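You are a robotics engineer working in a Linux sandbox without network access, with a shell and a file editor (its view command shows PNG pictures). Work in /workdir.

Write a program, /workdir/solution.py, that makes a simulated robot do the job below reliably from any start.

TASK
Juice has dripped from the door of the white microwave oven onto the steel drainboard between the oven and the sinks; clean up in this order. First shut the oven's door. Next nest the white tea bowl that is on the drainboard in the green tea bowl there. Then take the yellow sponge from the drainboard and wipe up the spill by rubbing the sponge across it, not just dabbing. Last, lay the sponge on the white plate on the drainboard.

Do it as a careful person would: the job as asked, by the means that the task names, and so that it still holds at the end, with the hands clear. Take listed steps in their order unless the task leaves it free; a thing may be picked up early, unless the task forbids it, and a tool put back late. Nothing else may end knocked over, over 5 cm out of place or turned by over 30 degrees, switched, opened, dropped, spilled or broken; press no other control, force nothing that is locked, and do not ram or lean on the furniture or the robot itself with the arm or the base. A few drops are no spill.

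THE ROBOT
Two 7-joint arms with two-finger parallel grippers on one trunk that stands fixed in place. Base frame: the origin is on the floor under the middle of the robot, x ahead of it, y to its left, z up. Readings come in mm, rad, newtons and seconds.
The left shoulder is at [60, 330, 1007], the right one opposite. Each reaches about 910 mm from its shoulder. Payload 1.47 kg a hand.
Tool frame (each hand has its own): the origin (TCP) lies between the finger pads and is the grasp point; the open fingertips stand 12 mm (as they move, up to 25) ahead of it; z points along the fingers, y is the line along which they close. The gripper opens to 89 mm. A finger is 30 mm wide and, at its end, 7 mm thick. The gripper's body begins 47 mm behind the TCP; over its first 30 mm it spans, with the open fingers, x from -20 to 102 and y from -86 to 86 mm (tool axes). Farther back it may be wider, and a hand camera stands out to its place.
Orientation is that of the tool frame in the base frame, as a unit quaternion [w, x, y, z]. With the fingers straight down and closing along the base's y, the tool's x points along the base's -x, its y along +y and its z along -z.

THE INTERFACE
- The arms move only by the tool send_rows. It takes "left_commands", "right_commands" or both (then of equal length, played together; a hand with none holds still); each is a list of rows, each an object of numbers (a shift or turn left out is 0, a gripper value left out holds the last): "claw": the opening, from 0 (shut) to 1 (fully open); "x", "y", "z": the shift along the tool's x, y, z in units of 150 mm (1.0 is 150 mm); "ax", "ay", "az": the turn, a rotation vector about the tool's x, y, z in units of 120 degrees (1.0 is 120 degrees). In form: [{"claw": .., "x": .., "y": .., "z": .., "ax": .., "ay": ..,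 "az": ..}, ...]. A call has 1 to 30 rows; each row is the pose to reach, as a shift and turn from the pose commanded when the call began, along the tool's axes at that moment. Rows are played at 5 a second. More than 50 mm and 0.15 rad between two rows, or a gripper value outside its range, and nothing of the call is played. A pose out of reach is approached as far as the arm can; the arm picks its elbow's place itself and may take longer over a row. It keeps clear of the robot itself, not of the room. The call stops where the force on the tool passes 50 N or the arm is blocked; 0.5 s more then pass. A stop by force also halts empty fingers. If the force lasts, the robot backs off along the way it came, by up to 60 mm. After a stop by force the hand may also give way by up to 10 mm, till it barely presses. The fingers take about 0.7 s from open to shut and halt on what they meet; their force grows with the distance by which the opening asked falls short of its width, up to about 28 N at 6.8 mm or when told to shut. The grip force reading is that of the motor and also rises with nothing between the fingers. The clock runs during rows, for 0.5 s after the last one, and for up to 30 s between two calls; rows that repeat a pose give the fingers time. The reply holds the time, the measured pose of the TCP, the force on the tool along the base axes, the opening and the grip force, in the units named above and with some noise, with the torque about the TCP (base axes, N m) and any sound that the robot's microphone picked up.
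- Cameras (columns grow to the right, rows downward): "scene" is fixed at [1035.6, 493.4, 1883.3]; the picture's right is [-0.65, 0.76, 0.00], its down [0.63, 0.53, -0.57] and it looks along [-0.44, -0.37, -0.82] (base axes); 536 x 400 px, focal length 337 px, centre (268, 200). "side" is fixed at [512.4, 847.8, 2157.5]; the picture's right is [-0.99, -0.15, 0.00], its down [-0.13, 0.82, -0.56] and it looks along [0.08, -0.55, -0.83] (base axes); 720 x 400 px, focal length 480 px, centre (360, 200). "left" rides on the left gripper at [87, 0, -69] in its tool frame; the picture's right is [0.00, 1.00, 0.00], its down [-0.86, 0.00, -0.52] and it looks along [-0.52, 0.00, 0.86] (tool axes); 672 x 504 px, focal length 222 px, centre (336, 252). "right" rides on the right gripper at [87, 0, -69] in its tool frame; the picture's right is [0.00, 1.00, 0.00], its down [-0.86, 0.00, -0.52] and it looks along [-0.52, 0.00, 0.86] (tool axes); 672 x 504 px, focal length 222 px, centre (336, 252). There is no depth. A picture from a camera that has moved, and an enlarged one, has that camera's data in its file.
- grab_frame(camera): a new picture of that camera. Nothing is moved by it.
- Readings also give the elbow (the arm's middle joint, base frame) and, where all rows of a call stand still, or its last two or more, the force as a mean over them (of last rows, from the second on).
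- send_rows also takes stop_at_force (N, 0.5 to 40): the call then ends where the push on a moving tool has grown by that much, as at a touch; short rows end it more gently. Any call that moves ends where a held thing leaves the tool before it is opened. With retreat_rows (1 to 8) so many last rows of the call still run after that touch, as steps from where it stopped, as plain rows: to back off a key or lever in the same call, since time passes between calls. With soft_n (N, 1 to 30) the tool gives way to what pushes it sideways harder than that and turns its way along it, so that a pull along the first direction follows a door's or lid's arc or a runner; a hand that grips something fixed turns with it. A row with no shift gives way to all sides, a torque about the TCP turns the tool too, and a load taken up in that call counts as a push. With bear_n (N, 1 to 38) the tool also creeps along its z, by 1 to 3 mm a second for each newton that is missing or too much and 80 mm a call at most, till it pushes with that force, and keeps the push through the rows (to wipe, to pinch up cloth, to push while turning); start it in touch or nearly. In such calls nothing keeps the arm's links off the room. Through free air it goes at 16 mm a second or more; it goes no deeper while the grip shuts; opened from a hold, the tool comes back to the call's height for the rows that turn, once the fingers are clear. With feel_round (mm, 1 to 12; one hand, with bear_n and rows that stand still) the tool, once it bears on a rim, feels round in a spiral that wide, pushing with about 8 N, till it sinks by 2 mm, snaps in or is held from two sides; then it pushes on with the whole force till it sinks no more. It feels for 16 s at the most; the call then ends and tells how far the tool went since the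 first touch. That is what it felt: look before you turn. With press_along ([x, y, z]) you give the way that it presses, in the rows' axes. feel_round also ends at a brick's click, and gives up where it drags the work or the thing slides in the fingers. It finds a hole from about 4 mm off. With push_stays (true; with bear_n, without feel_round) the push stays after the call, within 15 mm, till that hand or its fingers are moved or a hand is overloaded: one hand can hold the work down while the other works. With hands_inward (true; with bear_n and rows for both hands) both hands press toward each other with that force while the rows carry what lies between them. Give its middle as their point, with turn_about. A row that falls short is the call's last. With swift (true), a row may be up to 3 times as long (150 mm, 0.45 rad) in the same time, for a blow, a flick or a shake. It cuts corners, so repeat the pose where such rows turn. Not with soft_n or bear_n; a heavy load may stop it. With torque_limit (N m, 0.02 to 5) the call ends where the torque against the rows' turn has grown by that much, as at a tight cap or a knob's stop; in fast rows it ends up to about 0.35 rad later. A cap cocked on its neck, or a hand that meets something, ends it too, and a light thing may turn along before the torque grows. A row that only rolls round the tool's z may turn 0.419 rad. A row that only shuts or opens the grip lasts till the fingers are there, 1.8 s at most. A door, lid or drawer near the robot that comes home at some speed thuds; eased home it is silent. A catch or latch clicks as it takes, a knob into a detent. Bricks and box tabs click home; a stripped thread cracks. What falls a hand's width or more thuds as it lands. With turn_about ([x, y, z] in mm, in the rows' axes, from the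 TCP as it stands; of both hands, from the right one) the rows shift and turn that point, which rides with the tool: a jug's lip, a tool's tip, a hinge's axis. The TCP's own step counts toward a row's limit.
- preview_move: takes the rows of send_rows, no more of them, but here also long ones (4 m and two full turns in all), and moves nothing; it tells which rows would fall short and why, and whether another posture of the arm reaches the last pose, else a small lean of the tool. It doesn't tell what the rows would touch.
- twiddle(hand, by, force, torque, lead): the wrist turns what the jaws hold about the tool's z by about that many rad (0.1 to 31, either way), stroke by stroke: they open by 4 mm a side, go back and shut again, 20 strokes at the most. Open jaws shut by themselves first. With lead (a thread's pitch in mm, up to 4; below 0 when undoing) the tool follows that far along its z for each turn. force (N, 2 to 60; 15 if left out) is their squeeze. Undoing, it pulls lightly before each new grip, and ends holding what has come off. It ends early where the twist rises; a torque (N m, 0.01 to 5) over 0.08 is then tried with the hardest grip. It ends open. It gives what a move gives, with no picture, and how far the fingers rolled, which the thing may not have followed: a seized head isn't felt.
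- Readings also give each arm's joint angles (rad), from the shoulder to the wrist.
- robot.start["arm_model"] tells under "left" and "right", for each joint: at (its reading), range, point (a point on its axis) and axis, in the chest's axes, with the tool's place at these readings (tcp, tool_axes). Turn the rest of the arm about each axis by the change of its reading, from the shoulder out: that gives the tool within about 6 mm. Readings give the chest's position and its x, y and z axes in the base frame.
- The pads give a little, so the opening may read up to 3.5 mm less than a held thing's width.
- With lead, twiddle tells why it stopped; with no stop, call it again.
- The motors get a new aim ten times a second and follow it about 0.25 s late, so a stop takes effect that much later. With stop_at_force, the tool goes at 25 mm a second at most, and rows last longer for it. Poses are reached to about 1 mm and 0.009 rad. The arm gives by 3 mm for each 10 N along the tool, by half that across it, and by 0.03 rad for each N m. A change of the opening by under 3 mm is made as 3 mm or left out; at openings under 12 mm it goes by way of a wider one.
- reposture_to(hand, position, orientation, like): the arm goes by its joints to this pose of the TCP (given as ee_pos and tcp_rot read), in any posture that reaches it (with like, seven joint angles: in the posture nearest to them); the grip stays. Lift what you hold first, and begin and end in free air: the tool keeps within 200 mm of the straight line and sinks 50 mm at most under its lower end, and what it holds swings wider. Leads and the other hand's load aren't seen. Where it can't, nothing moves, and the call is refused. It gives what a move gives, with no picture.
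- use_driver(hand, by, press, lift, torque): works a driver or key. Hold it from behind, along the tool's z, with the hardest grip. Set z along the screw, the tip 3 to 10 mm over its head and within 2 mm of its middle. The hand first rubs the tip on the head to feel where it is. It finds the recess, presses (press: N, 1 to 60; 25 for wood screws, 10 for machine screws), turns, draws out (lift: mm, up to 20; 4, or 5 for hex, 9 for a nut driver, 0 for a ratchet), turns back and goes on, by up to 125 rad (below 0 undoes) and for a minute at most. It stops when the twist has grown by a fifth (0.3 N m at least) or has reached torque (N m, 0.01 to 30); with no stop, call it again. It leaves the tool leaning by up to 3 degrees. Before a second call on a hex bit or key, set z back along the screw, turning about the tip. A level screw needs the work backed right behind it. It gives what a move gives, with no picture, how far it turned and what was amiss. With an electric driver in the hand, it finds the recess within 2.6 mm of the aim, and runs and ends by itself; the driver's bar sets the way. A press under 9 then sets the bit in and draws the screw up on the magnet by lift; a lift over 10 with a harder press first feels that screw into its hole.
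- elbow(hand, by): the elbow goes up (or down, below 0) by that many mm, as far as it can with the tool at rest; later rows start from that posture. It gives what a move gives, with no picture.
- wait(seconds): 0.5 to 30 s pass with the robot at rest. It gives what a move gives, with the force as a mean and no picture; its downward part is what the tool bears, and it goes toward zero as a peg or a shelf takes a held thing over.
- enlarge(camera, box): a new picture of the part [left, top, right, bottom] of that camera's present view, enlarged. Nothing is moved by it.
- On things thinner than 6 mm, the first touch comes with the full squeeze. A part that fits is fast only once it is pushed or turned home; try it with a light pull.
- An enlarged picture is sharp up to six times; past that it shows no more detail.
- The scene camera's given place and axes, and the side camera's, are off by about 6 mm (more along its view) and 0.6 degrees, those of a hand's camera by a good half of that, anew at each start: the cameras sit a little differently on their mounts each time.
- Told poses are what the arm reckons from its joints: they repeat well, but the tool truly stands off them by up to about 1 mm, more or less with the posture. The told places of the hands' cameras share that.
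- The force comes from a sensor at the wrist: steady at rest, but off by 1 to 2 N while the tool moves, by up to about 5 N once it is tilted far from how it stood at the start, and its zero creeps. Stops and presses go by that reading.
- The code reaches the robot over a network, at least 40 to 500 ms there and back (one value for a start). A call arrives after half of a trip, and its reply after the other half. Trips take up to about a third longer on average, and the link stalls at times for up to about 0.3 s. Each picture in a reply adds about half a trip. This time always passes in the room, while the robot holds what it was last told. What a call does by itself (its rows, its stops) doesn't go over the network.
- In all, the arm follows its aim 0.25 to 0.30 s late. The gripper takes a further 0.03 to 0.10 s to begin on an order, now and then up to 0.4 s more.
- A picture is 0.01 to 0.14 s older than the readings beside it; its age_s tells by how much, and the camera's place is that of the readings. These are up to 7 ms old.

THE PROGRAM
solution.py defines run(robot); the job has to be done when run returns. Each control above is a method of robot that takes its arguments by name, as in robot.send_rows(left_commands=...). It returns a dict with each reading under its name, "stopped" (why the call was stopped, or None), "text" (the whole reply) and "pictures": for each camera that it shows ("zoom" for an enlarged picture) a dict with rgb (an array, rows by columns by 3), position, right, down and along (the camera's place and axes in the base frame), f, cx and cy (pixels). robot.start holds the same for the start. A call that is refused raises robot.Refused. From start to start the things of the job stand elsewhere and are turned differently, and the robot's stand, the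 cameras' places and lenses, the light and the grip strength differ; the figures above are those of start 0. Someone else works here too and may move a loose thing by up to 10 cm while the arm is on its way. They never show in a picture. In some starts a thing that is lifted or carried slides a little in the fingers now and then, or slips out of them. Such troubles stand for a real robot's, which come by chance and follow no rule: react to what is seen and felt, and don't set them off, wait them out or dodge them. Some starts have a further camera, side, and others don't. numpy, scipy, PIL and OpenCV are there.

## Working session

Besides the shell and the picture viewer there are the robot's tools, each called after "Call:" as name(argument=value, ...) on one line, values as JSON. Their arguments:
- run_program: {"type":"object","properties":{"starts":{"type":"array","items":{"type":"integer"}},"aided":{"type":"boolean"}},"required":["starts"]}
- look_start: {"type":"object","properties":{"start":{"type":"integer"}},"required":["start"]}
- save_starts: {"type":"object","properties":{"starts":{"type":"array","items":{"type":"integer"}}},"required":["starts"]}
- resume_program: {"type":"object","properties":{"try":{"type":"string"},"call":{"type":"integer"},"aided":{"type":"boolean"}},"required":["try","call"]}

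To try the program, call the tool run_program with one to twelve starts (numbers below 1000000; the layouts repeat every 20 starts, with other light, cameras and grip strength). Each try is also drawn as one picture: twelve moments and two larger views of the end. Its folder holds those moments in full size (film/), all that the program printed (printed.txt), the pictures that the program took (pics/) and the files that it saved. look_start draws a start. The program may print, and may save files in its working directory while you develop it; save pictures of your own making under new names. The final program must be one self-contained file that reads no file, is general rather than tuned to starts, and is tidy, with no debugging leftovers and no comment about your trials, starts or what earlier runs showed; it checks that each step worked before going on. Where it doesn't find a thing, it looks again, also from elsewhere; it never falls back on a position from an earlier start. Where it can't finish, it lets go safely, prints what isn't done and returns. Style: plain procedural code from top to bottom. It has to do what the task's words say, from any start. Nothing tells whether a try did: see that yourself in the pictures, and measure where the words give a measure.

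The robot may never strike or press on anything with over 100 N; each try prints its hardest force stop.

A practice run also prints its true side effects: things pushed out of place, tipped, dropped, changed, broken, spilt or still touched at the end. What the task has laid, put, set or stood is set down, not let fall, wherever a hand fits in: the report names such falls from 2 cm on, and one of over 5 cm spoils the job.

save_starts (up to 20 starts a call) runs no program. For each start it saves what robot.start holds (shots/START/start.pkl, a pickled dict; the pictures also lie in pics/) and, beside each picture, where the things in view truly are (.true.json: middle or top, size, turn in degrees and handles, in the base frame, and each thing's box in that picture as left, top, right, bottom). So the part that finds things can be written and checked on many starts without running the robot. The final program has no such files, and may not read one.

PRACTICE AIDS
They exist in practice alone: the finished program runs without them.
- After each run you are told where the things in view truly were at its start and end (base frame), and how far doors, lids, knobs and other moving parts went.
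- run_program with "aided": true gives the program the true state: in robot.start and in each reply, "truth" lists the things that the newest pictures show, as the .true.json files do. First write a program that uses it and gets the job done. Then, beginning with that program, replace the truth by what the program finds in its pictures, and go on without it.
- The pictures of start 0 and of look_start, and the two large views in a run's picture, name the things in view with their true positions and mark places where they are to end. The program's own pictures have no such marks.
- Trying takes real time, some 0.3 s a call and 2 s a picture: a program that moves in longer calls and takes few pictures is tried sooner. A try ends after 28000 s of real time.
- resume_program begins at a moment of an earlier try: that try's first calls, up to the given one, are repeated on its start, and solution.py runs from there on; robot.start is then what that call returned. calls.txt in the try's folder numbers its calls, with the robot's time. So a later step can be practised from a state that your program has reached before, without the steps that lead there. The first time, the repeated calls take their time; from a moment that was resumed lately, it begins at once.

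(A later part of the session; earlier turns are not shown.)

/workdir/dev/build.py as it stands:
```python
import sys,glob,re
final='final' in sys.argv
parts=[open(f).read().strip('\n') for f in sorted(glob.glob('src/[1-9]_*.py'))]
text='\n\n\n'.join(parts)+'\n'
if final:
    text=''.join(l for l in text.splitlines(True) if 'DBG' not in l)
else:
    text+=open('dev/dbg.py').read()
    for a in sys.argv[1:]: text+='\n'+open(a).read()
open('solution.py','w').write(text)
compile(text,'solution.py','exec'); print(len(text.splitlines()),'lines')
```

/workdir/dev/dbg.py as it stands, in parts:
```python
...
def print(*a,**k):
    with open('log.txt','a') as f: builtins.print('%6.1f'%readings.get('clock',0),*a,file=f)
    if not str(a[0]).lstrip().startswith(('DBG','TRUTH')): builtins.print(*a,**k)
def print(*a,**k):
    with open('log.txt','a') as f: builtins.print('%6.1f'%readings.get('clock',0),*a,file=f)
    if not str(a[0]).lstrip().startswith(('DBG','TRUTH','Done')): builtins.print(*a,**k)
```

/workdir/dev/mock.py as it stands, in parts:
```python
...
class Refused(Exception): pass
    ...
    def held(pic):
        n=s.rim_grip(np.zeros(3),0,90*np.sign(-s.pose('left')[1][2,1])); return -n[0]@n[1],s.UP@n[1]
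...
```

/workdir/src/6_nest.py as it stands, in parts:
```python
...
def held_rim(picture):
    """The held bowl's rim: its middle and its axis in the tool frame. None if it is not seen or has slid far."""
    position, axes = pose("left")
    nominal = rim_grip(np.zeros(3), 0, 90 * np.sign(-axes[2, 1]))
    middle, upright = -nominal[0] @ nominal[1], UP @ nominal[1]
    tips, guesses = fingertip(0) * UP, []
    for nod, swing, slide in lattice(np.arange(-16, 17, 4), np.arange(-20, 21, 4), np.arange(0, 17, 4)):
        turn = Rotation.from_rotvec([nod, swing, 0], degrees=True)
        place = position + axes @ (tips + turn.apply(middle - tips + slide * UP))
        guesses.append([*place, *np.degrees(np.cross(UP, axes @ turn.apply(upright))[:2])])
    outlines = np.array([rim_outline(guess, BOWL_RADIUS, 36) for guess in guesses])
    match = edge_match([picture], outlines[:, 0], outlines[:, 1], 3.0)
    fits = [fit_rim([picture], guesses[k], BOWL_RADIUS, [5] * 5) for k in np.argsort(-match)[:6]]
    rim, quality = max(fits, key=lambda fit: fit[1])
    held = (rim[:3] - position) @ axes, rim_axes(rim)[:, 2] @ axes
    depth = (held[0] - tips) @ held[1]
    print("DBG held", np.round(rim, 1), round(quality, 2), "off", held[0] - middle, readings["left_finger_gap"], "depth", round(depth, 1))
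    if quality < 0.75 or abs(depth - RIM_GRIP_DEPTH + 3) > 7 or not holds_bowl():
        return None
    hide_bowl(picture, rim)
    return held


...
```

Call:
run_program(starts=[82,85,93,94], aided=true)

```text
start 82: the program ran to its end; ended at 124 s after 73 calls; force stops 0; side effects: none; picture: runs/023_start82/film.png
truly, at the start (base frame, mm): microwave door middle [650.0, -353.0, 946.0], turned to 30.0 degrees (shut 0.0, open 100.0); tea bowl middle [539.0, -65.0, 877.0], turned -173.0 degrees; tea bowl middle [830.0, 110.0, 877.0], turned -102.0 degrees; sponge middle [880.0, 320.0, 868.0]; plate middle [679.0, 356.0, 864.0], turned 4.0 degrees; microwave power dial middle [710.0, -599.0, 999.0], turned to 180.0 degrees (shut 0.0, open 180.0)
truly, at the end (base frame, mm): microwave door middle [738.0, -369.0, 946.0], turned to -0.0 degrees (shut 0.0, open 100.0); tea bowl middle [828.0, 110.0, 891.0], turned -147.0 degrees; tea bowl middle [830.0, 110.0, 877.0], turned -102.0 degrees; sponge middle [880.0, 320.0, 868.0]; plate middle [679.0, 356.0, 864.0], turned 4.0 degrees; microwave power dial middle [710.0, -599.0, 999.0], turned to 180.0 degrees (shut 0.0, open 180.0)
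truly, parts that move: microwave door turns from 0 (shut) to 100 (open) degrees: 30 at the start, -0 to 30 on the way, -0 at the end; microwave power dial turns from 0 (shut) to 180 (open) degrees: 180 at the start, 180 to 180 on the way, 180 at the end; microwave timer dial turns from 0 (shut) to 300 (open) degrees: 0 at the start, 0 to 0 on the way, 0 at the end; microwave turntable turns from 0 (shut) to 90 (open) degrees: 0 at the start, 0 to 0 on the way, 0 at the end; samovar switch turns from 0 (shut) to 90 (open) degrees: 0 at the start, 0 to 0 on the way, 0 at the end; samovar tap key turns from 0 (shut) to 90 (open) degrees: 0 at the start, 0 to 0 on the way, 0 at the end; glasswasher start button slides from 0 (shut) to 2 (open) mm: -0 at the start, -0 to -0 on the way, -0 at the end; glasswasher program dial turns from 0 (shut) to 240 (open) degrees: 0 at the start, 0 to 0 on the way, 0 at the end

start 85: the program ran to its end; ended at 109 s after 60 calls; force stops 0; side effects: none; picture: runs/023_start85/film.png
truly, at the start (base frame, mm): microwave door middle [650.0, -353.0, 946.0], turned to 30.0 degrees (shut 0.0, open 100.0); tea bowl middle [661.0, 132.0, 877.0], turned -16.0 degrees; tea bowl middle [830.0, 110.0, 877.0], turned -102.0 degrees; sponge middle [880.0, 320.0, 868.0]; plate middle [635.0, 366.0, 864.0], turned 78.0 degrees; microwave power dial middle [710.0, -599.0, 999.0], turned to 180.0 degrees (shut 0.0, open 180.0)
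truly, at the end (base frame, mm): microwave door middle [738.0, -369.0, 946.0], turned to -0.0 degrees (shut 0.0, open 100.0); tea bowl middle [824.0, 109.0, 891.0], turned -17.0 degrees; tea bowl middle [826.0, 110.0, 877.0], turned -101.0 degrees; sponge middle [880.0, 320.0, 868.0]; plate middle [635.0, 366.0, 864.0], turned 78.0 degrees; microwave power dial middle [710.0, -599.0, 999.0], turned to 180.0 degrees (shut 0.0, open 180.0)
truly, parts that move: microwave door turns from 0 (shut) to 100 (open) degrees: 30 at the start, -0 to 30 on the way, -0 at the end; microwave power dial turns from 0 (shut) to 180 (open) degrees: 180 at the start, 180 to 180 on the way, 180 at the end; water heater switch turns from 0 (shut) to 90 (open) degrees: 0 at the start, 0 to 0 on the way, 0 at the end; microwave timer dial turns from 0 (shut) to 300 (open) degrees: 0 at the start, 0 to 0 on the way, 0 at the end; microwave turntable turns from 0 (shut) to 90 (open) degrees: 0 at the start, 0 to 0 on the way, 0 at the end; samovar switch turns from 0 (shut) to 90 (open) degrees: 0 at the start, 0 to 0 on the way, 0 at the end; samovar tap key turns from 0 (shut) to 90 (open) degrees: 0 at the start, 0 to 0 on the way, 0 at the end; glasswasher start button slides from 0 (shut) to 2 (open) mm: -0 at the start, -0 to -0 on the way, -0 at the end

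start 93: the program ran to its end; ended at 103 s after 58 calls; force stops 0; side effects: none; picture: runs/023_start93/film.png
truly, at the start (base frame, mm): microwave door middle [650.0, -303.0, 946.0], turned to 30.0 degrees (shut 0.0, open 100.0); tea bowl middle [568.0, 84.0, 877.0], turned 112.0 degrees; tea bowl middle [830.0, 160.0, 877.0], turned -102.0 degrees; sponge middle [880.0, 370.0, 868.0]; plate middle [617.0, 276.0, 864.0], turned -179.0 degrees; microwave power dial middle [710.0, -549.0, 999.0], turned to 180.0 degrees (shut 0.0, open 180.0); microwave timer dial middle [710.0, -549.0, 902.0], turned to 0.0 degrees (shut 0.0, open 300.0)
truly, at the end (base frame, mm): microwave door middle [738.0, -319.0, 946.0], turned to -0.0 degrees (shut 0.0, open 100.0); tea bowl middle [830.0, 160.0, 889.0], turned 111.0 degrees; tea bowl middle [830.0, 160.0, 877.0], turned -102.0 degrees; sponge middle [880.0, 370.0, 868.0]; plate middle [617.0, 276.0, 864.0], turned -179.0 degrees; microwave power dial middle [710.0, -549.0, 999.0], turned to 180.0 degrees (shut 0.0, open 180.0)
truly, parts that move: microwave door turns from 0 (shut) to 100 (open) degrees: 30 at the start, -0 to 30 on the way, -0 at the end; microwave power dial turns from 0 (shut) to 180 (open) degrees: 180 at the start, 180 to 180 on the way, 180 at the end; microwave timer dial turns from 0 (shut) to 300 (open) degrees: 0 at the start, 0 to 0 on the way, 0 at the end; microwave turntable turns from 0 (shut) to 90 (open) degrees: 0 at the start, 0 to 0 on the way, 0 at the end; samovar switch turns from 0 (shut) to 90 (open) degrees: 0 at the start, 0 to 0 on the way, 0 at the end; samovar tap key turns from 0 (shut) to 90 (open) degrees: 0 at the start, 0 to 0 on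 the way, 0 at the end; glasswasher start button slides from 0 (shut) to 2 (open) mm: -0 at the start, -0 to -0 on the way, -0 at the end; glasswasher program dial turns from 0 (shut) to 240 (open) degrees: 0 at the start, 0 to 0 on the way, 0 at the end

start 94: the program ran to its end; ended at 132 s after 78 calls; force stops 0; side effects: none; picture: runs/023_start94/film.png
truly, at the start (base frame, mm): microwave door middle [650.0, -253.0, 946.0], turned to 30.0 degrees (shut 0.0, open 100.0); tea bowl middle [578.0, 181.0, 877.0], turned 135.0 degrees; tea bowl middle [830.0, 210.0, 877.0], turned -102.0 degrees; sponge middle [880.0, 420.0, 868.0]; plate middle [634.0, 434.0, 864.0], turned 35.0 degrees; microwave power dial middle [710.0, -499.0, 999.0], turned to 180.0 degrees (shut 0.0, open 180.0); microwave timer dial middle [710.0, -499.0, 902.0], turned to 0.0 degrees (shut 0.0, open 300.0)
truly, at the end (base frame, mm): microwave door middle [738.0, -269.0, 946.0], turned to -0.0 degrees (shut 0.0, open 100.0); tea bowl middle [830.0, 210.0, 889.0], turned 147.0 degrees; tea bowl middle [830.0, 210.0, 877.0], turned -102.0 degrees; sponge middle [880.0, 420.0, 868.0]; plate middle [634.0, 434.0, 864.0], turned 35.0 degrees; microwave power dial middle [710.0, -499.0, 999.0], turned to 180.0 degrees (shut 0.0, open 180.0); microwave timer dial middle [710.0, -499.0, 902.0], turned to 0.0 degrees (shut 0.0, open 300.0)
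truly, parts that move: microwave door turns from 0 (shut) to 100 (open) degrees: 30 at the start, -0 to 30 on the way, -0 at the end; microwave power dial turns from 0 (shut) to 180 (open) degrees: 180 at the start, 180 to 180 on the way, 180 at the end; microwave timer dial turns from 0 (shut) to 300 (open) degrees: 0 at the start, 0 to 0 on the way, 0 at the end; microwave turntable turns from 0 (shut) to 90 (open) degrees: 0 at the start, 0 to 0 on the way, 0 at the end; samovar switch turns from 0 (shut) to 90 (open) degrees: 0 at the start, 0 to 0 on the way, 0 at the end; samovar tap key turns from 0 (shut) to 90 (open) degrees: 0 at the start, 0 to 0 on the way, 0 at the end; glasswasher start button slides from 0 (shut) to 2 (open) mm: -0 at the start, -0 to -0 on the way, -0 at the end; glasswasher program dial turns from 0 (shut) to 240 (open) degrees: 0 at the start, 0 to 0 on the way, 0 at the end
```

```bash
cd /workdir && for d in runs/023*; do echo == $d; grep -E "FAULT|held|not seen|stopped|Not|NEST|Beginning|true" $d/log.txt | grep -v "changed by" | cut -c1-150; done
```

```text
== runs/023_start82
  70.7 DBG FAULT slide [492. -30. 928.] 6.7 5.9 [([539.0, -65.0, 878.0], 4), ([830.0, 110.0, 877.0], 0)]
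  74.8 DBG held [536.6 -68.2 904.5   3.6   1.8] 0.98 off [ 1.   3.6 15.9] 5.9 depth 2.7
  80.9 DBG true [([540.0, -66.0, 877.0], 0), ([830.0, 110.0, 877.0], 0)]
 100.6 DBG held [534.8 -68.  918.8   1.   -1.3] 0.99 off [1.5 1.8 1.4] 5.9 depth 13.3
 103.8 DBG held [697.4  54.2 919.    0.1   0.2] 0.81 off [2.  2.3 1.8] 5.9 depth 13.0
 106.8 DBG held [822.8 103.3 971.7  -0.1  -0. ] 0.99 off [1.9 2.3 1.2] 5.9 depth 13.5
 114.8 DBG true [([828.0, 110.0, 891.0], 5), ([830.0, 110.0, 877.0], 0)]
== runs/023_start85
  80.8 DBG held [656.8 128.7 921.3   0.6  -0.8] 0.99 off [ 1.2  1.3 -0.1] 7.6 depth 14.9
  80.8 DBG FAULT slide [635. 143. 926.] 7.6 7.6 [([690.0, 128.0, 883.0], 3), ([830.0, 110.0, 877.0], 0)]
  86.0 DBG held [691.4 125.5 908.7   0.8   2.4] 0.99 off [ 1.9  1.8 10.5] 7.6 depth 7.2
  89.2 DBG held [821.9 106.8 973.    0.2   0.3] 0.99 off [ 1.5  2.8 10.6] 7.6 depth 7.0
  98.8 DBG true [([824.0, 109.0, 891.0], 5), ([826.0, 110.0, 877.0], 0)]
== runs/023_start93
  79.7 DBG held [563.4  83.5 919.3   1.2  -0.7] 0.99 off [0.5 1.8 1.9] 6.8 depth 13.0
  82.7 DBG held [690.1 116.9 918.3  -0.3   0.6] 0.98 off [1.5 2.  1.6] 6.8 depth 13.6
  82.7 DBG FAULT slide [772. 171. 982.] 6.8 0.0 [([830.0, 160.0, 889.0], 0), ([830.0, 160.0, 877.0], 0)]
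  93.7 DBG true [([830.0, 160.0, 889.0], 0), ([830.0, 160.0, 877.0], 0)]
== runs/023_start94
  74.0 DBG held [572.3 178.3 917.7   2.   -0.6] 0.99 off [1.3 2.7 2.2] 7.2 depth 12.4
  74.0 DBG FAULT slide [633. 191. 929.] 7.2 7.2 [([691.0, 183.0, 878.0], 6), ([830.0, 210.0, 877.0], 0)]
  79.8 DBG held [691.3 180.5 903.5   0.8   5.3] 0.99 off [ 1.   4.5 17.8] 7.2 depth 1.9
  86.3 DBG true [([694.0, 182.0, 877.0], 0), ([830.0, 210.0, 877.0], 0)]
 100.2 DBG not seen white
 107.6 DBG held [622.5 202.8 917.6   1.2  -0.2] 0.99 off [1.5 3.3 1.6] 6.8 depth 12.8
 110.1 DBG held [683.5 204.7 919.5   0.3   0.5] 0.92 off [2.1 3.7 1. ] 6.8 depth 13.8
 113.2 DBG held [824.2 207.3 970.    0.2  -0.1] 0.99 off [0.9 3.3 2.1] 6.8 depth 12.5
 121.2 DBG true [([830.0, 210.0, 889.0], 0), ([830.0, 210.0, 877.0], 0)]
```

```bash
cd /workdir && sed -i 's/if quality < 0.75 or abs(depth/if quality < 0.65 or abs(depth/' src/6_nest.py && python3 - <<'E'
import glob,re,numpy as np
for f in sorted(glob.glob('runs/01[239]_*/log.txt')+glob.glob('runs/020_*/log.txt')):
    t=open(f).read()
    z=[float(re.split(r'\s+',m.strip())[2]) for m in re.findall(r'DBG held.*off \[([^\]]*)\]',t)]
    s=[]
    for m in re.finditer(r'TRUTH.* sponge \[([^\]]*)\].*tcp \[([^\]]*)\]',t):
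        c=np.array(m[1].split(','),float); p=np.array(m[2].split(),float)
        if np.linalg.norm(c-p)<50 and p[2]>903 and c[2]>872: s.append(int(p[2]-c[2]))
    print(f[5:-8],'bowl z',z,'sponge',min(s or [0]),max(s or [0]))
E
```

```text
012_start42 bowl z [0.3, 0.0, 0.5] sponge 26 27
012_start43 bowl z [0.8, 0.7, 3.6] sponge 26 28
012_start44 bowl z [0.9, -1.0, 1.1] sponge 26 27
012_start46 bowl z [2.3, 0.5, 3.1] sponge 26 28
012_start47 bowl z [0.3, 1.2, 0.5] sponge 26 27
012_start48 bowl z [3.1, 0.7, 3.0] sponge 26 29
013_start49 bowl z [2.6, 1.4, 1.3] sponge 27 28
013_start50 bowl z [1.3, 0.9, 3.7] sponge 26 27
013_start51 bowl z [1.1, 0.0, 3.2] sponge 26 27
013_start52 bowl z [1.7, 1.4, 1.6] sponge 26 28
013_start53 bowl z [1.2, 1.3, 1.7] sponge 26 27
013_start54 bowl z [-0.2, 0.2, 1.6] sponge 26 27
013_start55 bowl z [1.3, 1.6, 2.2] sponge 25 27
013_start56 bowl z [2.3, 0.4, 2.7] sponge 26 28
013_start57 bowl z [0.7, 1.2, 2.4] sponge 26 27
013_start58 bowl z [0.8, 1.9, 1.5] sponge 26 27
013_start59 bowl z [0.2, -0.1, 0.4] sponge 26 27
019_start110 bowl z [1.5, 1.4, 4.8] sponge 26 27
019_start130 bowl z [-0.5, 0.3, -0.3] sponge 26 26
019_start78 bowl z [1.4, -1.1, 1.0] sponge 26 27
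019_start89 bowl z [1.4, 1.7, 1.2] sponge 26 27
020_start67 bowl z [0.9, -0.8, 0.7] sponge 0 0
020_start76 bowl z [2.6, 4.1, 4.5] sponge 0 0
020_start81 bowl z [0.7, 0.4, 1.4] sponge 0 0
```

```bash
cd /workdir && python3 dev/build.py final && cp solution.py dev/final_v2.py && awk 'length>120 {print FNR": "length}' solution.py; cat > dev/lint.py <<'E'
import ast,re,collections,builtins
src=open('/workdir/solution.py').read(); tree=ast.parse(src)
loads=collections.Counter(n.id for n in ast.walk(tree) if isinstance(n,ast.Name) and isinstance(n.ctx,ast.Load))
for n in tree.body:
    if isinstance(n,(ast.FunctionDef,ast.ClassDef)) and not loads[n.name]: print('unused def',n.name)
    if isinstance(n,ast.Assign):
        for t in ast.walk(n.targets[0]):
            if isinstance(t,ast.Name) and not loads[t.id]: print('unused const',t.id)
defined={n.name for n in ast.walk(tree) if isinstance(n,(ast.FunctionDef,ast.ClassDef))}|{n.id for n in ast.walk(tree) if isinstance(n,ast.Name) and isinstance(n.ctx,ast.Store)}|{n.arg for n in ast.walk(tree) if isinstance(n,ast.arg)}|set(dir(builtins))|{'np','cv2','ndimage','optimize','Rotation','reason'}
print('undefined',set(loads)-defined)
for f in ast.walk(tree):
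    if isinstance(f,ast.FunctionDef):
        L={n.id for n in ast.walk(f) if isinstance(n,ast.Name) and isinstance(n.ctx,ast.Load)}
        S={n.id for n in ast.walk(f) if isinstance(n,ast.Name) and isinstance(n.ctx,ast.Store)}|{a.arg for a in f.args.args}
        if S-L-{'_'}: print(f.name,S-L-{'_'})
print([l for l in src.splitlines() if re.search(r'truth|dbg|DBG|trial|start [0-9]|open\(',l)])
E
python3 dev/lint.py; OMP_NUM_THREADS=1 OPENBLAS_NUM_THREADS=1 python3 dev/mock.py 400 520
```

```text
1271 lines
undefined set()
[]
120 layouts; 0 with events; moved: Counter({9: 41, 5: 23, 4: 19, 1: 10, 0: 10, 3: 10, 2: 7})
```

Call:
run_program(starts=[210,211,212,213,214,215,216,217,218,219])

```text
start 210: the program ran to its end; ended at 180 s after 96 calls; force stops 0; side effects: none; picture: runs/024_start210/film.png
truly, at the start (base frame, mm): microwave door middle [650.0, -303.0, 946.0], turned to 30.0 degrees (shut 0.0, open 100.0); tea bowl middle [593.0, 137.0, 877.0], turned -148.0 degrees; tea bowl middle [757.0, 213.0, 877.0], turned -85.0 degrees; sponge middle [880.0, 370.0, 868.0]; plate middle [618.0, 433.0, 864.0], turned -30.0 degrees; microwave power dial middle [710.0, -549.0, 999.0], turned to 180.0 degrees (shut 0.0, open 180.0); microwave timer dial middle [710.0, -549.0, 902.0], turned to 0.0 degrees (shut 0.0, open 300.0)
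truly, at the end (base frame, mm): microwave door middle [738.0, -319.0, 946.0], turned to -0.0 degrees (shut 0.0, open 100.0); tea bowl middle [755.0, 213.0, 892.0], turned -138.0 degrees; tea bowl middle [757.0, 213.0, 877.0], turned -85.0 degrees; sponge middle [618.0, 433.0, 877.0]; plate middle [618.0, 433.0, 864.0], turned -30.0 degrees; microwave power dial middle [710.0, -549.0, 999.0], turned to 180.0 degrees (shut 0.0, open 180.0)
truly, parts that move: microwave door turns from 0 (shut) to 100 (open) degrees: 30 at the start, -0 to 30 on the way, -0 at the end; microwave power dial turns from 0 (shut) to 180 (open) degrees: 180 at the start, 180 to 180 on the way, 180 at the end; microwave timer dial turns from 0 (shut) to 300 (open) degrees: 0 at the start, 0 to 0 on the way, 0 at the end; microwave turntable turns from 0 (shut) to 90 (open) degrees: 0 at the start, 0 to 0 on the way, 0 at the end; samovar switch turns from 0 (shut) to 90 (open) degrees: 0 at the start, 0 to 0 on the way, 0 at the end; samovar tap key turns from 0 (shut) to 90 (open) degrees: 0 at the start, 0 to 0 on the way, 0 at the end; glasswasher start button slides from 0 (shut) to 2 (open) mm: -0 at the start, -0 to -0 on the way, -0 at the end; glasswasher program dial turns from 0 (shut) to 240 (open) degrees: 0 at the start, 0 to 0 on the way, 0 at the end
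Done: shut the oven's door
Done: nest the tea bowls
Done: wipe up the juice and lay the sponge on the plate

start 211: the program ran to its end; ended at 178 s after 95 calls; force stops 0; side effects: none; picture: runs/024_start211/film.png
truly, at the start (base frame, mm): microwave door middle [650.0, -353.0, 946.0], turned to 30.0 degrees (shut 0.0, open 100.0); tea bowl middle [552.0, 13.0, 877.0], turned -63.0 degrees; tea bowl middle [773.0, 89.0, 877.0], turned -94.0 degrees; sponge middle [880.0, 320.0, 868.0]; plate middle [630.0, 281.0, 864.0], turned 80.0 degrees; microwave power dial middle [710.0, -598.0, 999.0], turned to 180.0 degrees (shut 0.0, open 180.0)
truly, at the end (base frame, mm): microwave door middle [738.0, -369.0, 946.0], turned to -0.0 degrees (shut 0.0, open 100.0); tea bowl middle [773.0, 89.0, 889.0], turned -53.0 degrees; tea bowl middle [774.0, 89.0, 877.0], turned -94.0 degrees; sponge middle [630.0, 282.0, 877.0]; plate middle [630.0, 281.0, 864.0], turned 80.0 degrees; microwave power dial middle [710.0, -598.0, 999.0], turned to 180.0 degrees (shut 0.0, open 180.0)
truly, parts that move: microwave door turns from 0 (shut) to 100 (open) degrees: 30 at the start, -0 to 30 on the way, -0 at the end; microwave power dial turns from 0 (shut) to 180 (open) degrees: 180 at the start, 180 to 180 on the way, 180 at the end; water heater switch turns from 0 (shut) to 90 (open) degrees: 0 at the start, 0 to 0 on the way, 0 at the end; microwave timer dial turns from 0 (shut) to 300 (open) degrees: 0 at the start, 0 to 0 on the way, 0 at the end; microwave turntable turns from 0 (shut) to 90 (open) degrees: 0 at the start, 0 to 0 on the way, 0 at the end; samovar switch turns from 0 (shut) to 90 (open) degrees: 0 at the start, 0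 to 0 on the way, 0 at the end; samovar tap key turns from 0 (shut) to 90 (open) degrees: 0 at the start, 0 to 0 on the way, 0 at the end; glasswasher start button slides from 0 (shut) to 2 (open) mm: -0 at the start, -0 to -0 on the way, -0 at the end
Done: shut the oven's door
Done: nest the tea bowls
Done: wipe up the juice and lay the sponge on the plate

start 212: the program ran to its end; ended at 198 s after 99 calls; force stops 0; side effects: none; picture: runs/024_start212/film.png
truly, at the start (base frame, mm): microwave door middle [650.0, -303.0, 946.0], turned to 30.0 degrees (shut 0.0, open 100.0); tea bowl middle [570.0, 131.0, 877.0], turned 136.0 degrees; tea bowl middle [789.0, 134.0, 877.0], turned -8.0 degrees; sponge middle [880.0, 370.0, 868.0]; plate middle [611.0, 430.0, 864.0], turned -61.0 degrees; microwave power dial middle [710.0, -549.0, 999.0], turned to 180.0 degrees (shut 0.0, open 180.0)
truly, at the end (base frame, mm): microwave door middle [738.0, -319.0, 946.0], turned to 0.0 degrees (shut 0.0, open 100.0); tea bowl middle [789.0, 134.0, 889.0], turned 140.0 degrees; tea bowl middle [789.0, 134.0, 877.0], turned -8.0 degrees; sponge middle [613.0, 430.0, 877.0]; plate middle [611.0, 430.0, 864.0], turned -61.0 degrees; microwave power dial middle [710.0, -549.0, 999.0], turned to 180.0 degrees (shut 0.0, open 180.0)
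truly, parts that move: microwave door turns from 0 (shut) to 100 (open) degrees: 30 at the start, 0 to 30 on the way, 0 at the end; microwave power dial turns from 0 (shut) to 180 (open) degrees: 180 at the start, 180 to 180 on the way, 180 at the end; microwave timer dial turns from 0 (shut) to 300 (open) degrees: 0 at the start, 0 to 0 on the way, 0 at the end; microwave turntable turns from 0 (shut) to 90 (open) degrees: 0 at the start, 0 to 0 on the way, 0 at the end; samovar switch turns from 0 (shut) to 90 (open) degrees: 0 at the start, 0 to 0 on the way, 0 at the end; samovar tap key turns from 0 (shut) to 90 (open) degrees: 0 at the start, 0 to 0 on the way, 0 at the end; glasswasher start button slides from 0 (shut) to 2 (open) mm: -0 at the start, -0 to -0 on the way, -0 at the end; glasswasher program dial turns from 0 (shut) to 240 (open) degrees: 0 at the start, 0 to 0 on the way, 0 at the end
Done: shut the oven's door
Done: nest the tea bowls
Done: wipe up the juice and lay the sponge on the plate

start 213: the program ran to its end; ended at 191 s after 104 calls; force stops 0; side effects: none; picture: runs/024_start213/film.png
truly, at the start (base frame, mm): microwave door middle [650.0, -303.0, 946.0], turned to 30.0 degrees (shut 0.0, open 100.0); tea bowl middle [568.0, 84.0, 877.0], turned 112.0 degrees; tea bowl middle [830.0, 160.0, 877.0], turned -102.0 degrees; sponge middle [880.0, 370.0, 868.0]; plate middle [617.0, 276.0, 864.0], turned -179.0 degrees; microwave power dial middle [710.0, -549.0, 999.0], turned to 180.0 degrees (shut 0.0, open 180.0)
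truly, at the end (base frame, mm): microwave door middle [738.0, -319.0, 946.0], turned to -0.0 degrees (shut 0.0, open 100.0); tea bowl middle [829.0, 160.0, 889.0], turned 114.0 degrees; tea bowl middle [830.0, 160.0, 877.0], turned -102.0 degrees; sponge middle [617.0, 276.0, 877.0]; plate middle [617.0, 276.0, 864.0], turned -179.0 degrees; microwave power dial middle [710.0, -549.0, 999.0], turned to 180.0 degrees (shut 0.0, open 180.0)
truly, parts that move: microwave door turns from 0 (shut) to 100 (open) degrees: 30 at the start, -0 to 30 on the way, -0 at the end; microwave power dial turns from 0 (shut) to 180 (open) degrees: 180 at the start, 180 to 180 on the way, 180 at the end; microwave timer dial turns from 0 (shut) to 300 (open) degrees: 0 at the start, 0 to 0 on the way, 0 at the end; microwave turntable turns from 0 (shut) to 90 (open) degrees: 0 at the start, 0 to 0 on the way, 0 at the end; samovar switch turns from 0 (shut) to 90 (open) degrees: 0 at the start, 0 to 0 on the way, 0 at the end; samovar tap key turns from 0 (shut) to 90 (open) degrees: 0 at the start, 0 to 0 on the way, 0 at the end; glasswasher start button slides from 0 (shut) to 2 (open) mm: -0 at the start, -0 to -0 on the way, -0 at the end; glasswasher program dial turns from 0 (shut) to 240 (open) degrees: 0 at the start, 0 to 0 on the way, 0 at the end
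Done: shut the oven's door
Done: nest the tea bowls
Done: wipe up the juice and lay the sponge on the plate

start 214: the program ran to its end; ended at 178 s after 97 calls; force stops 0; side effects: none; picture: runs/024_start214/film.png
truly, at the start (base frame, mm): microwave door middle [650.0, -253.0, 946.0], turned to 30.0 degrees (shut 0.0, open 100.0); tea bowl middle [578.0, 181.0, 877.0], turned 135.0 degrees; tea bowl middle [830.0, 210.0, 877.0], turned -102.0 degrees; sponge middle [880.0, 420.0, 868.0]; plate middle [634.0, 434.0, 864.0], turned 35.0 degrees; microwave power dial middle [710.0, -499.0, 999.0], turned to 180.0 degrees (shut 0.0, open 180.0); microwave timer dial middle [710.0, -499.0, 902.0], turned to 0.0 degrees (shut 0.0, open 300.0)
truly, at the end (base frame, mm): microwave door middle [738.0, -269.0, 946.0], turned to -0.0 degrees (shut 0.0, open 100.0); tea bowl middle [830.0, 210.0, 889.0], turned 145.0 degrees; tea bowl middle [830.0, 210.0, 877.0], turned -102.0 degrees; sponge middle [635.0, 434.0, 877.0]; plate middle [634.0, 434.0, 864.0], turned 35.0 degrees; microwave power dial middle [710.0, -499.0, 999.0], turned to 180.0 degrees (shut 0.0, open 180.0); microwave timer dial middle [710.0, -499.0, 902.0], turned to 0.0 degrees (shut 0.0, open 300.0)
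truly, parts that move: microwave door turns from 0 (shut) to 100 (open) degrees: 30 at the start, -0 to 30 on the way, -0 at the end; microwave power dial turns from 0 (shut) to 180 (open) degrees: 180 at the start, 180 to 180 on the way, 180 at the end; microwave timer dial turns from 0 (shut) to 300 (open) degrees: 0 at the start, 0 to 0 on the way, 0 at the end; microwave turntable turns from 0 (shut) to 90 (open) degrees: 0 at the start, 0 to 0 on the way, 0 at the end; samovar switch turns from 0 (shut) to 90 (open) degrees: 0 at the start, 0 to 0 on the way, 0 at the end; samovar tap key turns from 0 (shut) to 90 (open) degrees: 0 at the start, 0 to 0 on the way, 0 at the end; glasswasher start button slides from 0 (shut) to 2 (open) mm: -0 at the start, -0 to -0 on the way, -0 at the end; glasswasher program dial turns from 0 (shut) to 240 (open) degrees: 0 at the start, 0 to 0 on the way, 0 at the end
Done: shut the oven's door
Done: nest the tea bowls
Done: wipe up the juice and lay the sponge on the plate

start 215: the program ran to its end; ended at 174 s after 100 calls; force stops 0; side effects: none; picture: runs/024_start215/film.png
truly, at the start (base frame, mm): microwave door middle [650.0, -303.0, 946.0], turned to 30.0 degrees (shut 0.0, open 100.0); tea bowl middle [649.0, 137.0, 877.0], turned 173.0 degrees; tea bowl middle [830.0, 160.0, 877.0], turned -102.0 degrees; sponge middle [880.0, 370.0, 868.0]; plate middle [620.0, 412.0, 864.0], turned -142.0 degrees; microwave power dial middle [710.0, -549.0, 999.0], turned to 180.0 degrees (shut 0.0, open 180.0); microwave timer dial middle [710.0, -549.0, 902.0], turned to 0.0 degrees (shut 0.0, open 300.0)
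truly, at the end (base frame, mm): microwave door middle [738.0, -319.0, 946.0], turned to -0.0 degrees (shut 0.0, open 100.0); tea bowl middle [829.0, 160.0, 889.0], turned -176.0 degrees; tea bowl middle [830.0, 160.0, 877.0], turned -102.0 degrees; sponge middle [621.0, 411.0, 877.0]; plate middle [620.0, 412.0, 864.0], turned -142.0 degrees; microwave power dial middle [710.0, -549.0, 999.0], turned to 180.0 degrees (shut 0.0, open 180.0)
truly, parts that move: microwave door turns from 0 (shut) to 100 (open) degrees: 30 at the start, -0 to 30 on the way, -0 at the end; microwave power dial turns from 0 (shut) to 180 (open) degrees: 180 at the start, 180 to 180 on the way, 180 at the end; microwave timer dial turns from 0 (shut) to 300 (open) degrees: 0 at the start, 0 to 0 on the way, 0 at the end; microwave turntable turns from 0 (shut) to 90 (open) degrees: 0 at the start, 0 to 0 on the way, 0 at the end; samovar switch turns from 0 (shut) to 90 (open) degrees: 0 at the start, 0 to 0 on the way, 0 at the end; samovar tap key turns from 0 (shut) to 90 (open) degrees: 0 at the start, 0 to 0 on the way, 0 at the end; glasswasher start button slides from 0 (shut) to 2 (open) mm: -0 at the start, -0 to -0 on the way, -0 at the end; glasswasher program dial turns from 0 (shut) to 240 (open) degrees: 0 at the start, 0 to 0 on the way, 0 at the end
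Done: shut the oven's door
Done: nest the tea bowls
Done: wipe up the juice and lay the sponge on the plate

start 216: the program ran to its end; ended at 176 s after 96 calls; force stops 0; side effects: none; picture: runs/024_start216/film.png
truly, at the start (base frame, mm): microwave door middle [650.0, -353.0, 946.0], turned to 30.0 degrees (shut 0.0, open 100.0); tea bowl middle [568.0, -88.0, 877.0], turned 28.0 degrees; tea bowl middle [886.0, 180.0, 877.0], turned 80.0 degrees; sponge middle [880.0, 320.0, 868.0]; plate middle [604.0, 335.0, 864.0], turned 152.0 degrees; microwave power dial middle [710.0, -599.0, 999.0], turned to 180.0 degrees (shut 0.0, open 180.0); microwave timer dial middle [710.0, -599.0, 902.0], turned to 0.0 degrees (shut 0.0, open 300.0)
truly, at the end (base frame, mm): microwave door middle [738.0, -369.0, 946.0], turned to 0.0 degrees (shut 0.0, open 100.0); tea bowl middle [885.0, 180.0, 889.0], turned 44.0 degrees; tea bowl middle [886.0, 180.0, 877.0], turned 80.0 degrees; sponge middle [606.0, 334.0, 877.0]; plate middle [604.0, 335.0, 864.0], turned 152.0 degrees; microwave power dial middle [710.0, -599.0, 999.0], turned to 180.0 degrees (shut 0.0, open 180.0)
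truly, parts that move: microwave door turns from 0 (shut) to 100 (open) degrees: 30 at the start, 0 to 30 on the way, 0 at the end; microwave power dial turns from 0 (shut) to 180 (open) degrees: 180 at the start, 180 to 180 on the way, 180 at the end; microwave timer dial turns from 0 (shut) to 300 (open) degrees: 0 at the start, 0 to 0 on the way, 0 at the end; water heater switch turns from 0 (shut) to 90 (open) degrees: 0 at the start, 0 to 0 on the way, 0 at the end; microwave turntable turns from 0 (shut) to 90 (open) degrees: 0 at the start, 0 to 0 on the way, 0 at the end; samovar switch turns from 0 (shut) to 90 (open) degrees: 0 at the start, 0 to 0 on the way, 0 at the end; samovar tap key turns from 0 (shut) to 90 (open) degrees: 0 at the start, 0 to 0 on the way, 0 at the end; glasswasher start button slides from 0 (shut) to 2 (open) mm: -0 at the start, -0 to -0 on the way, -0 at the end
Done: shut the oven's door
Done: nest the tea bowls
Done: wipe up the juice and lay the sponge on the plate

start 217: the program ran to its end; ended at 141 s after 86 calls; force stops 0; side effects: none; picture: runs/024_start217/film.png
truly, at the start (base frame, mm): microwave door middle [650.0, -303.0, 946.0], turned to 30.0 degrees (shut 0.0, open 100.0); tea bowl middle [578.0, 122.0, 877.0], turned 147.0 degrees; tea bowl middle [846.0, 226.0, 877.0], turned -174.0 degrees; sponge middle [880.0, 370.0, 868.0]; plate middle [614.0, 393.0, 864.0], turned -145.0 degrees; microwave power dial middle [710.0, -549.0, 999.0], turned to 180.0 degrees (shut 0.0, open 180.0); microwave timer dial middle [710.0, -549.0, 902.0], turned to 0.0 degrees (shut 0.0, open 300.0)
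truly, at the end (base frame, mm): microwave door middle [738.0, -319.0, 946.0], turned to -0.0 degrees (shut 0.0, open 100.0); tea bowl middle [846.0, 226.0, 889.0], turned 155.0 degrees; tea bowl middle [846.0, 226.0, 877.0], turned -175.0 degrees; sponge middle [880.0, 370.0, 868.0]; plate middle [614.0, 393.0, 864.0], turned -145.0 degrees; microwave power dial middle [710.0, -549.0, 999.0], turned to 180.0 degrees (shut 0.0, open 180.0)
truly, parts that move: microwave door turns from 0 (shut) to 100 (open) degrees: 30 at the start, -0 to 30 on the way, -0 at the end; microwave power dial turns from 0 (shut) to 180 (open) degrees: 180 at the start, 180 to 180 on the way, 180 at the end; microwave timer dial turns from 0 (shut) to 300 (open) degrees: 0 at the start, 0 to 0 on the way, 0 at the end; microwave turntable turns from 0 (shut) to 90 (open) degrees: 0 at the start, 0 to 0 on the way, 0 at the end; samovar switch turns from 0 (shut) to 90 (open) degrees: 0 at the start, 0 to 0 on the way, 0 at the end; samovar tap key turns from 0 (shut) to 90 (open) degrees: 0 at the start, 0 to 0 on the way, 0 at the end; glasswasher start button slides from 0 (shut) to 2 (open) mm: -0 at the start, -0 to -0 on the way, -0 at the end; glasswasher program dial turns from 0 (shut) to 240 (open) degrees: 0 at the start, 0 to 0 on the way, 0 at the end
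Done: shut the oven's door
Beginning the step again: not found: white
Not done: nest the tea bowls; wipe up the juice and lay the sponge on the plate (not found: white)

start 218: the program ran to its end; ended at 183 s after 96 calls; force stops 0; side effects: none; picture: runs/024_start218/film.png
truly, at the start (base frame, mm): microwave door middle [650.0, -303.0, 946.0], turned to 30.0 degrees (shut 0.0, open 100.0); tea bowl middle [562.0, 20.0, 877.0], turned 164.0 degrees; tea bowl middle [728.0, 160.0, 877.0], turned 4.0 degrees; sponge middle [880.0, 370.0, 868.0]; plate middle [700.0, 368.0, 864.0], turned 77.0 degrees; microwave power dial middle [710.0, -549.0, 999.0], turned to 180.0 degrees (shut 0.0, open 180.0); microwave timer dial middle [710.0, -549.0, 902.0], turned to 0.0 degrees (shut 0.0, open 300.0)
truly, at the end (base frame, mm): microwave door middle [738.0, -319.0, 946.0], turned to -0.0 degrees (shut 0.0, open 100.0); tea bowl middle [727.0, 160.0, 889.0], turned -176.0 degrees; tea bowl middle [728.0, 160.0, 877.0], turned 4.0 degrees; sponge middle [702.0, 368.0, 877.0]; plate middle [700.0, 368.0, 864.0], turned 77.0 degrees; microwave power dial middle [710.0, -549.0, 999.0], turned to 180.0 degrees (shut 0.0, open 180.0)
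truly, parts that move: microwave door turns from 0 (shut) to 100 (open) degrees: 30 at the start, -0 to 30 on the way, -0 at the end; microwave power dial turns from 0 (shut) to 180 (open) degrees: 180 at the start, 180 to 180 on the way, 180 at the end; microwave timer dial turns from 0 (shut) to 300 (open) degrees: 0 at the start, 0 to 0 on the way, 0 at the end; microwave turntable turns from 0 (shut) to 90 (open) degrees: 0 at the start, 0 to 0 on the way, 0 at the end; samovar switch turns from 0 (shut) to 90 (open) degrees: 0 at the start, 0 to 0 on the way, 0 at the end; samovar tap key turns from 0 (shut) to 90 (open) degrees: 0 at the start, 0 to 0 on the way, 0 at the end; glasswasher start button slides from 0 (shut) to 2 (open) mm: -0 at the start, -0 to -0 on the way, -0 at the end; glasswasher program dial turns from 0 (shut) to 240 (open) degrees: 0 at the start, 0 to 0 on the way, 0 at the end
Done: shut the oven's door
Done: nest the tea bowls
Done: wipe up the juice and lay the sponge on the plate

start 219: the program ran to its end; ended at 192 s after 99 calls; force stops 0; side effects: none; picture: runs/024_start219/film.png
truly, at the start (base frame, mm): microwave door middle [650.0, -303.0, 946.0], turned to 30.0 degrees (shut 0.0, open 100.0); tea bowl middle [575.0, 83.0, 877.0], turned -176.0 degrees; tea bowl middle [792.0, 154.0, 877.0], turned 55.0 degrees; sponge middle [880.0, 370.0, 868.0]; plate middle [636.0, 420.0, 864.0], turned 73.0 degrees; microwave power dial middle [710.0, -548.0, 999.0], turned to 180.0 degrees (shut 0.0, open 180.0)
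truly, at the end (base frame, mm): microwave door middle [738.0, -319.0, 946.0], turned to -0.0 degrees (shut 0.0, open 100.0); tea bowl middle [792.0, 154.0, 889.0], turned -164.0 degrees; tea bowl middle [792.0, 154.0, 877.0], turned 55.0 degrees; sponge middle [635.0, 418.0, 877.0]; plate middle [636.0, 420.0, 864.0], turned 73.0 degrees; microwave power dial middle [710.0, -548.0, 999.0], turned to 180.0 degrees (shut 0.0, open 180.0)
truly, parts that move: microwave door turns from 0 (shut) to 100 (open) degrees: 30 at the start, 0 to 30 on the way, -0 at the end; microwave power dial turns from 0 (shut) to 180 (open) degrees: 180 at the start, 180 to 180 on the way, 180 at the end; microwave timer dial turns from 0 (shut) to 300 (open) degrees: 0 at the start, 0 to 0 on the way, 0 at the end; microwave turntable turns from 0 (shut) to 90 (open) degrees: 0 at the start, 0 to 0 on the way, 0 at the end; samovar switch turns from 0 (shut) to 90 (open) degrees: 0 at the start, 0 to 0 on the way, 0 at the end; samovar tap key turns from 0 (shut) to 90 (open) degrees: 0 at the start, 0 to 0 on the way, 0 at the end; glasswasher start button slides from 0 (shut) to 2 (open) mm: -0 at the start, -0 to -0 on the way, -0 at the end; glasswasher program dial turns from 0 (shut) to 240 (open) degrees: 0 at the start, 0 to 0 on the way, 0 at the end
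Done: shut the oven's door
Done: nest the tea bowls
Done: wipe up the juice and lay the sponge on the plate
```

```bash
cd /workdir && ls && ls runs | tail -15 && cat src/5_survey.py
```

```text
dev
pics
runs
shots
solution.py
src
start0
022_start77
023_start82
023_start85
023_start93
023_start94
024_start210
024_start211
024_start212
024_start213
024_start214
024_start215
024_start216
024_start217
024_start218
024_start219
# ---------------------------------------------------------------- looking over the drainboard

def look_low(robot, kitchen):
    """A picture with the camera under the fingers, low enough to show the bowls' outer colours."""
    y = board_bounds(kitchen["oven"])[:, 1].mean() - 110
    park(robot, "left", roll=180)
    above = np.array([400, y, 1120]), aim(0, 20, 180)
    go(robot, "left", above, (np.array([430, y, 1050]), aim(0, 42, 180)))
    picture = look(robot)
    go(robot, "left", above)
    park(robot, "left")
    return picture


def sort_bowls(kitchen, rims, pictures):
    """Tell the green bowl and the single white one from the other bowls, and whether the two are nested."""
    last = kitchen["bare green"]
    levels = [(rim[2] - (RIM_Z if last is None else last[2])) / NEST_STEP for rim in rims]
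    shades = [greenness(pictures, rim) or 0.0 for rim in rims]
    print("DBG shades", np.round(shades, 2).tolist(), np.round(levels, 2).tolist())
    if last is None:
        greens = [k for k in range(len(rims)) if shades[k] > 0.05 and levels[k] < 1]
    else:
        greens = [k for k, rim in enumerate(rims) if apart(rim, last) < (105 if levels[k] < 1.5 else 30)]
    green = max(greens, key=lambda k: shades[k], default=None)
    kitchen["nested"] = last is not None and green is not None and levels[green] > 0.5
    whites = [k for k in range(len(rims)) if k != green and levels[k] < 1 and shades[k] < 0.05]
    white = whites[0] if whites and not kitchen["nested"] else None
    kitchen["green"], kitchen["white"] = (None if k is None else rims[k] for k in (green, white))
    kitchen["others"] = [rim for k, rim in enumerate(rims) if k not in (green, white)]
    if green is not None:
        kitchen["bare green"] = rims[green] if last is None else spot(rims[green], last[2])


def hide_bowls(picture, kitchen):
    for rim in (kitchen["white"], kitchen["green"], *kitchen["others"]):
        if rim is not None:
            hide_bowl(picture, rim)


def hide_sponge(picture):
    """Leave out the sponge, and its reflection in the steel."""
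    yellow = ndimage.binary_opening(yellow_of(picture), iterations=2)
    picture["free"][ndimage.binary_dilation(yellow, iterations=7)] = 0


def floor_at(kitchen, place):
    on_plate = kitchen["plate"] is not None and apart(place, kitchen["plate"]) < 45
    return BOARD_Z + (PLATE_FLOOR if on_plate else 0)


def see_juice(kitchen, pictures):
    """Keep where the spill is or was, and what is left of it. Tells which of those places were in view."""
    for picture in pictures:
        hide_bowls(picture, kitchen)
        hide_sponge(picture)
        if kitchen["plate"] is not None:
            hide(picture, rim_outline(kitchen["plate"], PLATE_RADIUS + 6)[0])
    bounds = board_bounds(kitchen["oven"])
    if kitchen["spill"] is None:
        patches = [patch for picture in pictures for patch in find_spill(picture, bounds) if len(patch) > 150]
        if not patches:
            return 0.0
        patch = max(patches, key=len)
        kitchen["spill"] = np.clip([patch.min(0)[:2] - 25, patch.max(0)[:2] + 25], *bounds)
    places = cells(kitchen["spill"]).reshape(-1, 3)
    patches = [patch for picture in pictures for patch in find_spill(picture, kitchen["spill"])]
    kitchen["juice"] = np.vstack([np.empty((0, 3)), *patches])
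    seen = np.any([juice_in(picture, places)[1] for picture in pictures], axis=0).mean()
    print("DBG juice", len(kitchen["juice"]), round(seen, 2), kitchen["spill"].tolist())
    return seen


def survey(robot, kitchen, *wanted):
    """Find the things with the empty left hand, from further viewpoints while a wanted one is missing."""
    bounds = board_bounds(kitchen["oven"])
    middle = bounds[:, 1].mean()
    low = [look_low(robot, kitchen)] if kitchen["bare green"] is None else []
    for pair in SURVEY_VIEWS:
        pictures = []
        for x, aside, z, heading, tilt in pair:
            travel(robot, (np.array([x, middle + aside, z]), aim(heading, tilt)), gap=0)
            pictures.append(look(robot))
        plates = find_rims(pictures, PLATE_RADIUS, [BOARD_Z + PLATE_HEIGHT], bounds)
        kitchen["plate"] = next((rim for rim in plates if abs(rim[2] - BOARD_Z - PLATE_HEIGHT) < 12), None)
        rims = find_rims(pictures, BOWL_RADIUS, RIM_Z + NEST_STEP * np.arange(3), bounds + [[-20], [20]], 0.66)
        sort_bowls(kitchen, [rim for rim in rims if rim[2] > RIM_Z - 8], low + pictures)
        for picture in pictures:
            hide_bowls(picture, kitchen)
        kitchen["sponge"] = find_sponge(pictures, bounds, lambda place: floor_at(kitchen, place))
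        see_juice(kitchen, pictures)
        missing = [name for name in wanted if kitchen[name] is None]
        print("DBG survey", missing, kitchen["nested"])
        if not missing:
            return
    raise Unfinished("not found: " + ", ".join(missing))


def see_rim(picture, kitchen, name):
    """Find a bowl or the plate anew within a hand's breadth of its last place. Gives how far it moved, or None."""
    radius, height = (PLATE_RADIUS, BOARD_Z + PLATE_HEIGHT) if name == "plate" else (BOWL_RADIUS, RIM_Z)
    last = kitchen[name]
    taken = kitchen["others"] + [kitchen[other] for other in ("white", "green", "plate") if other != name]
    for reach, least_quality in ((12, 0.55), (125, 0.65)):
        rims = find_rims([picture], radius, [height], last[:2] + [[-reach], [reach]], least_quality)
        rims = [rim for rim in rims if all(other is None or apart(rim, other) > 70 for other in taken)]
        if rims:
            kitchen[name] = spot(rims[0], height)
            return apart(rims[0], last)
    print("DBG not seen", name)
    return None
```

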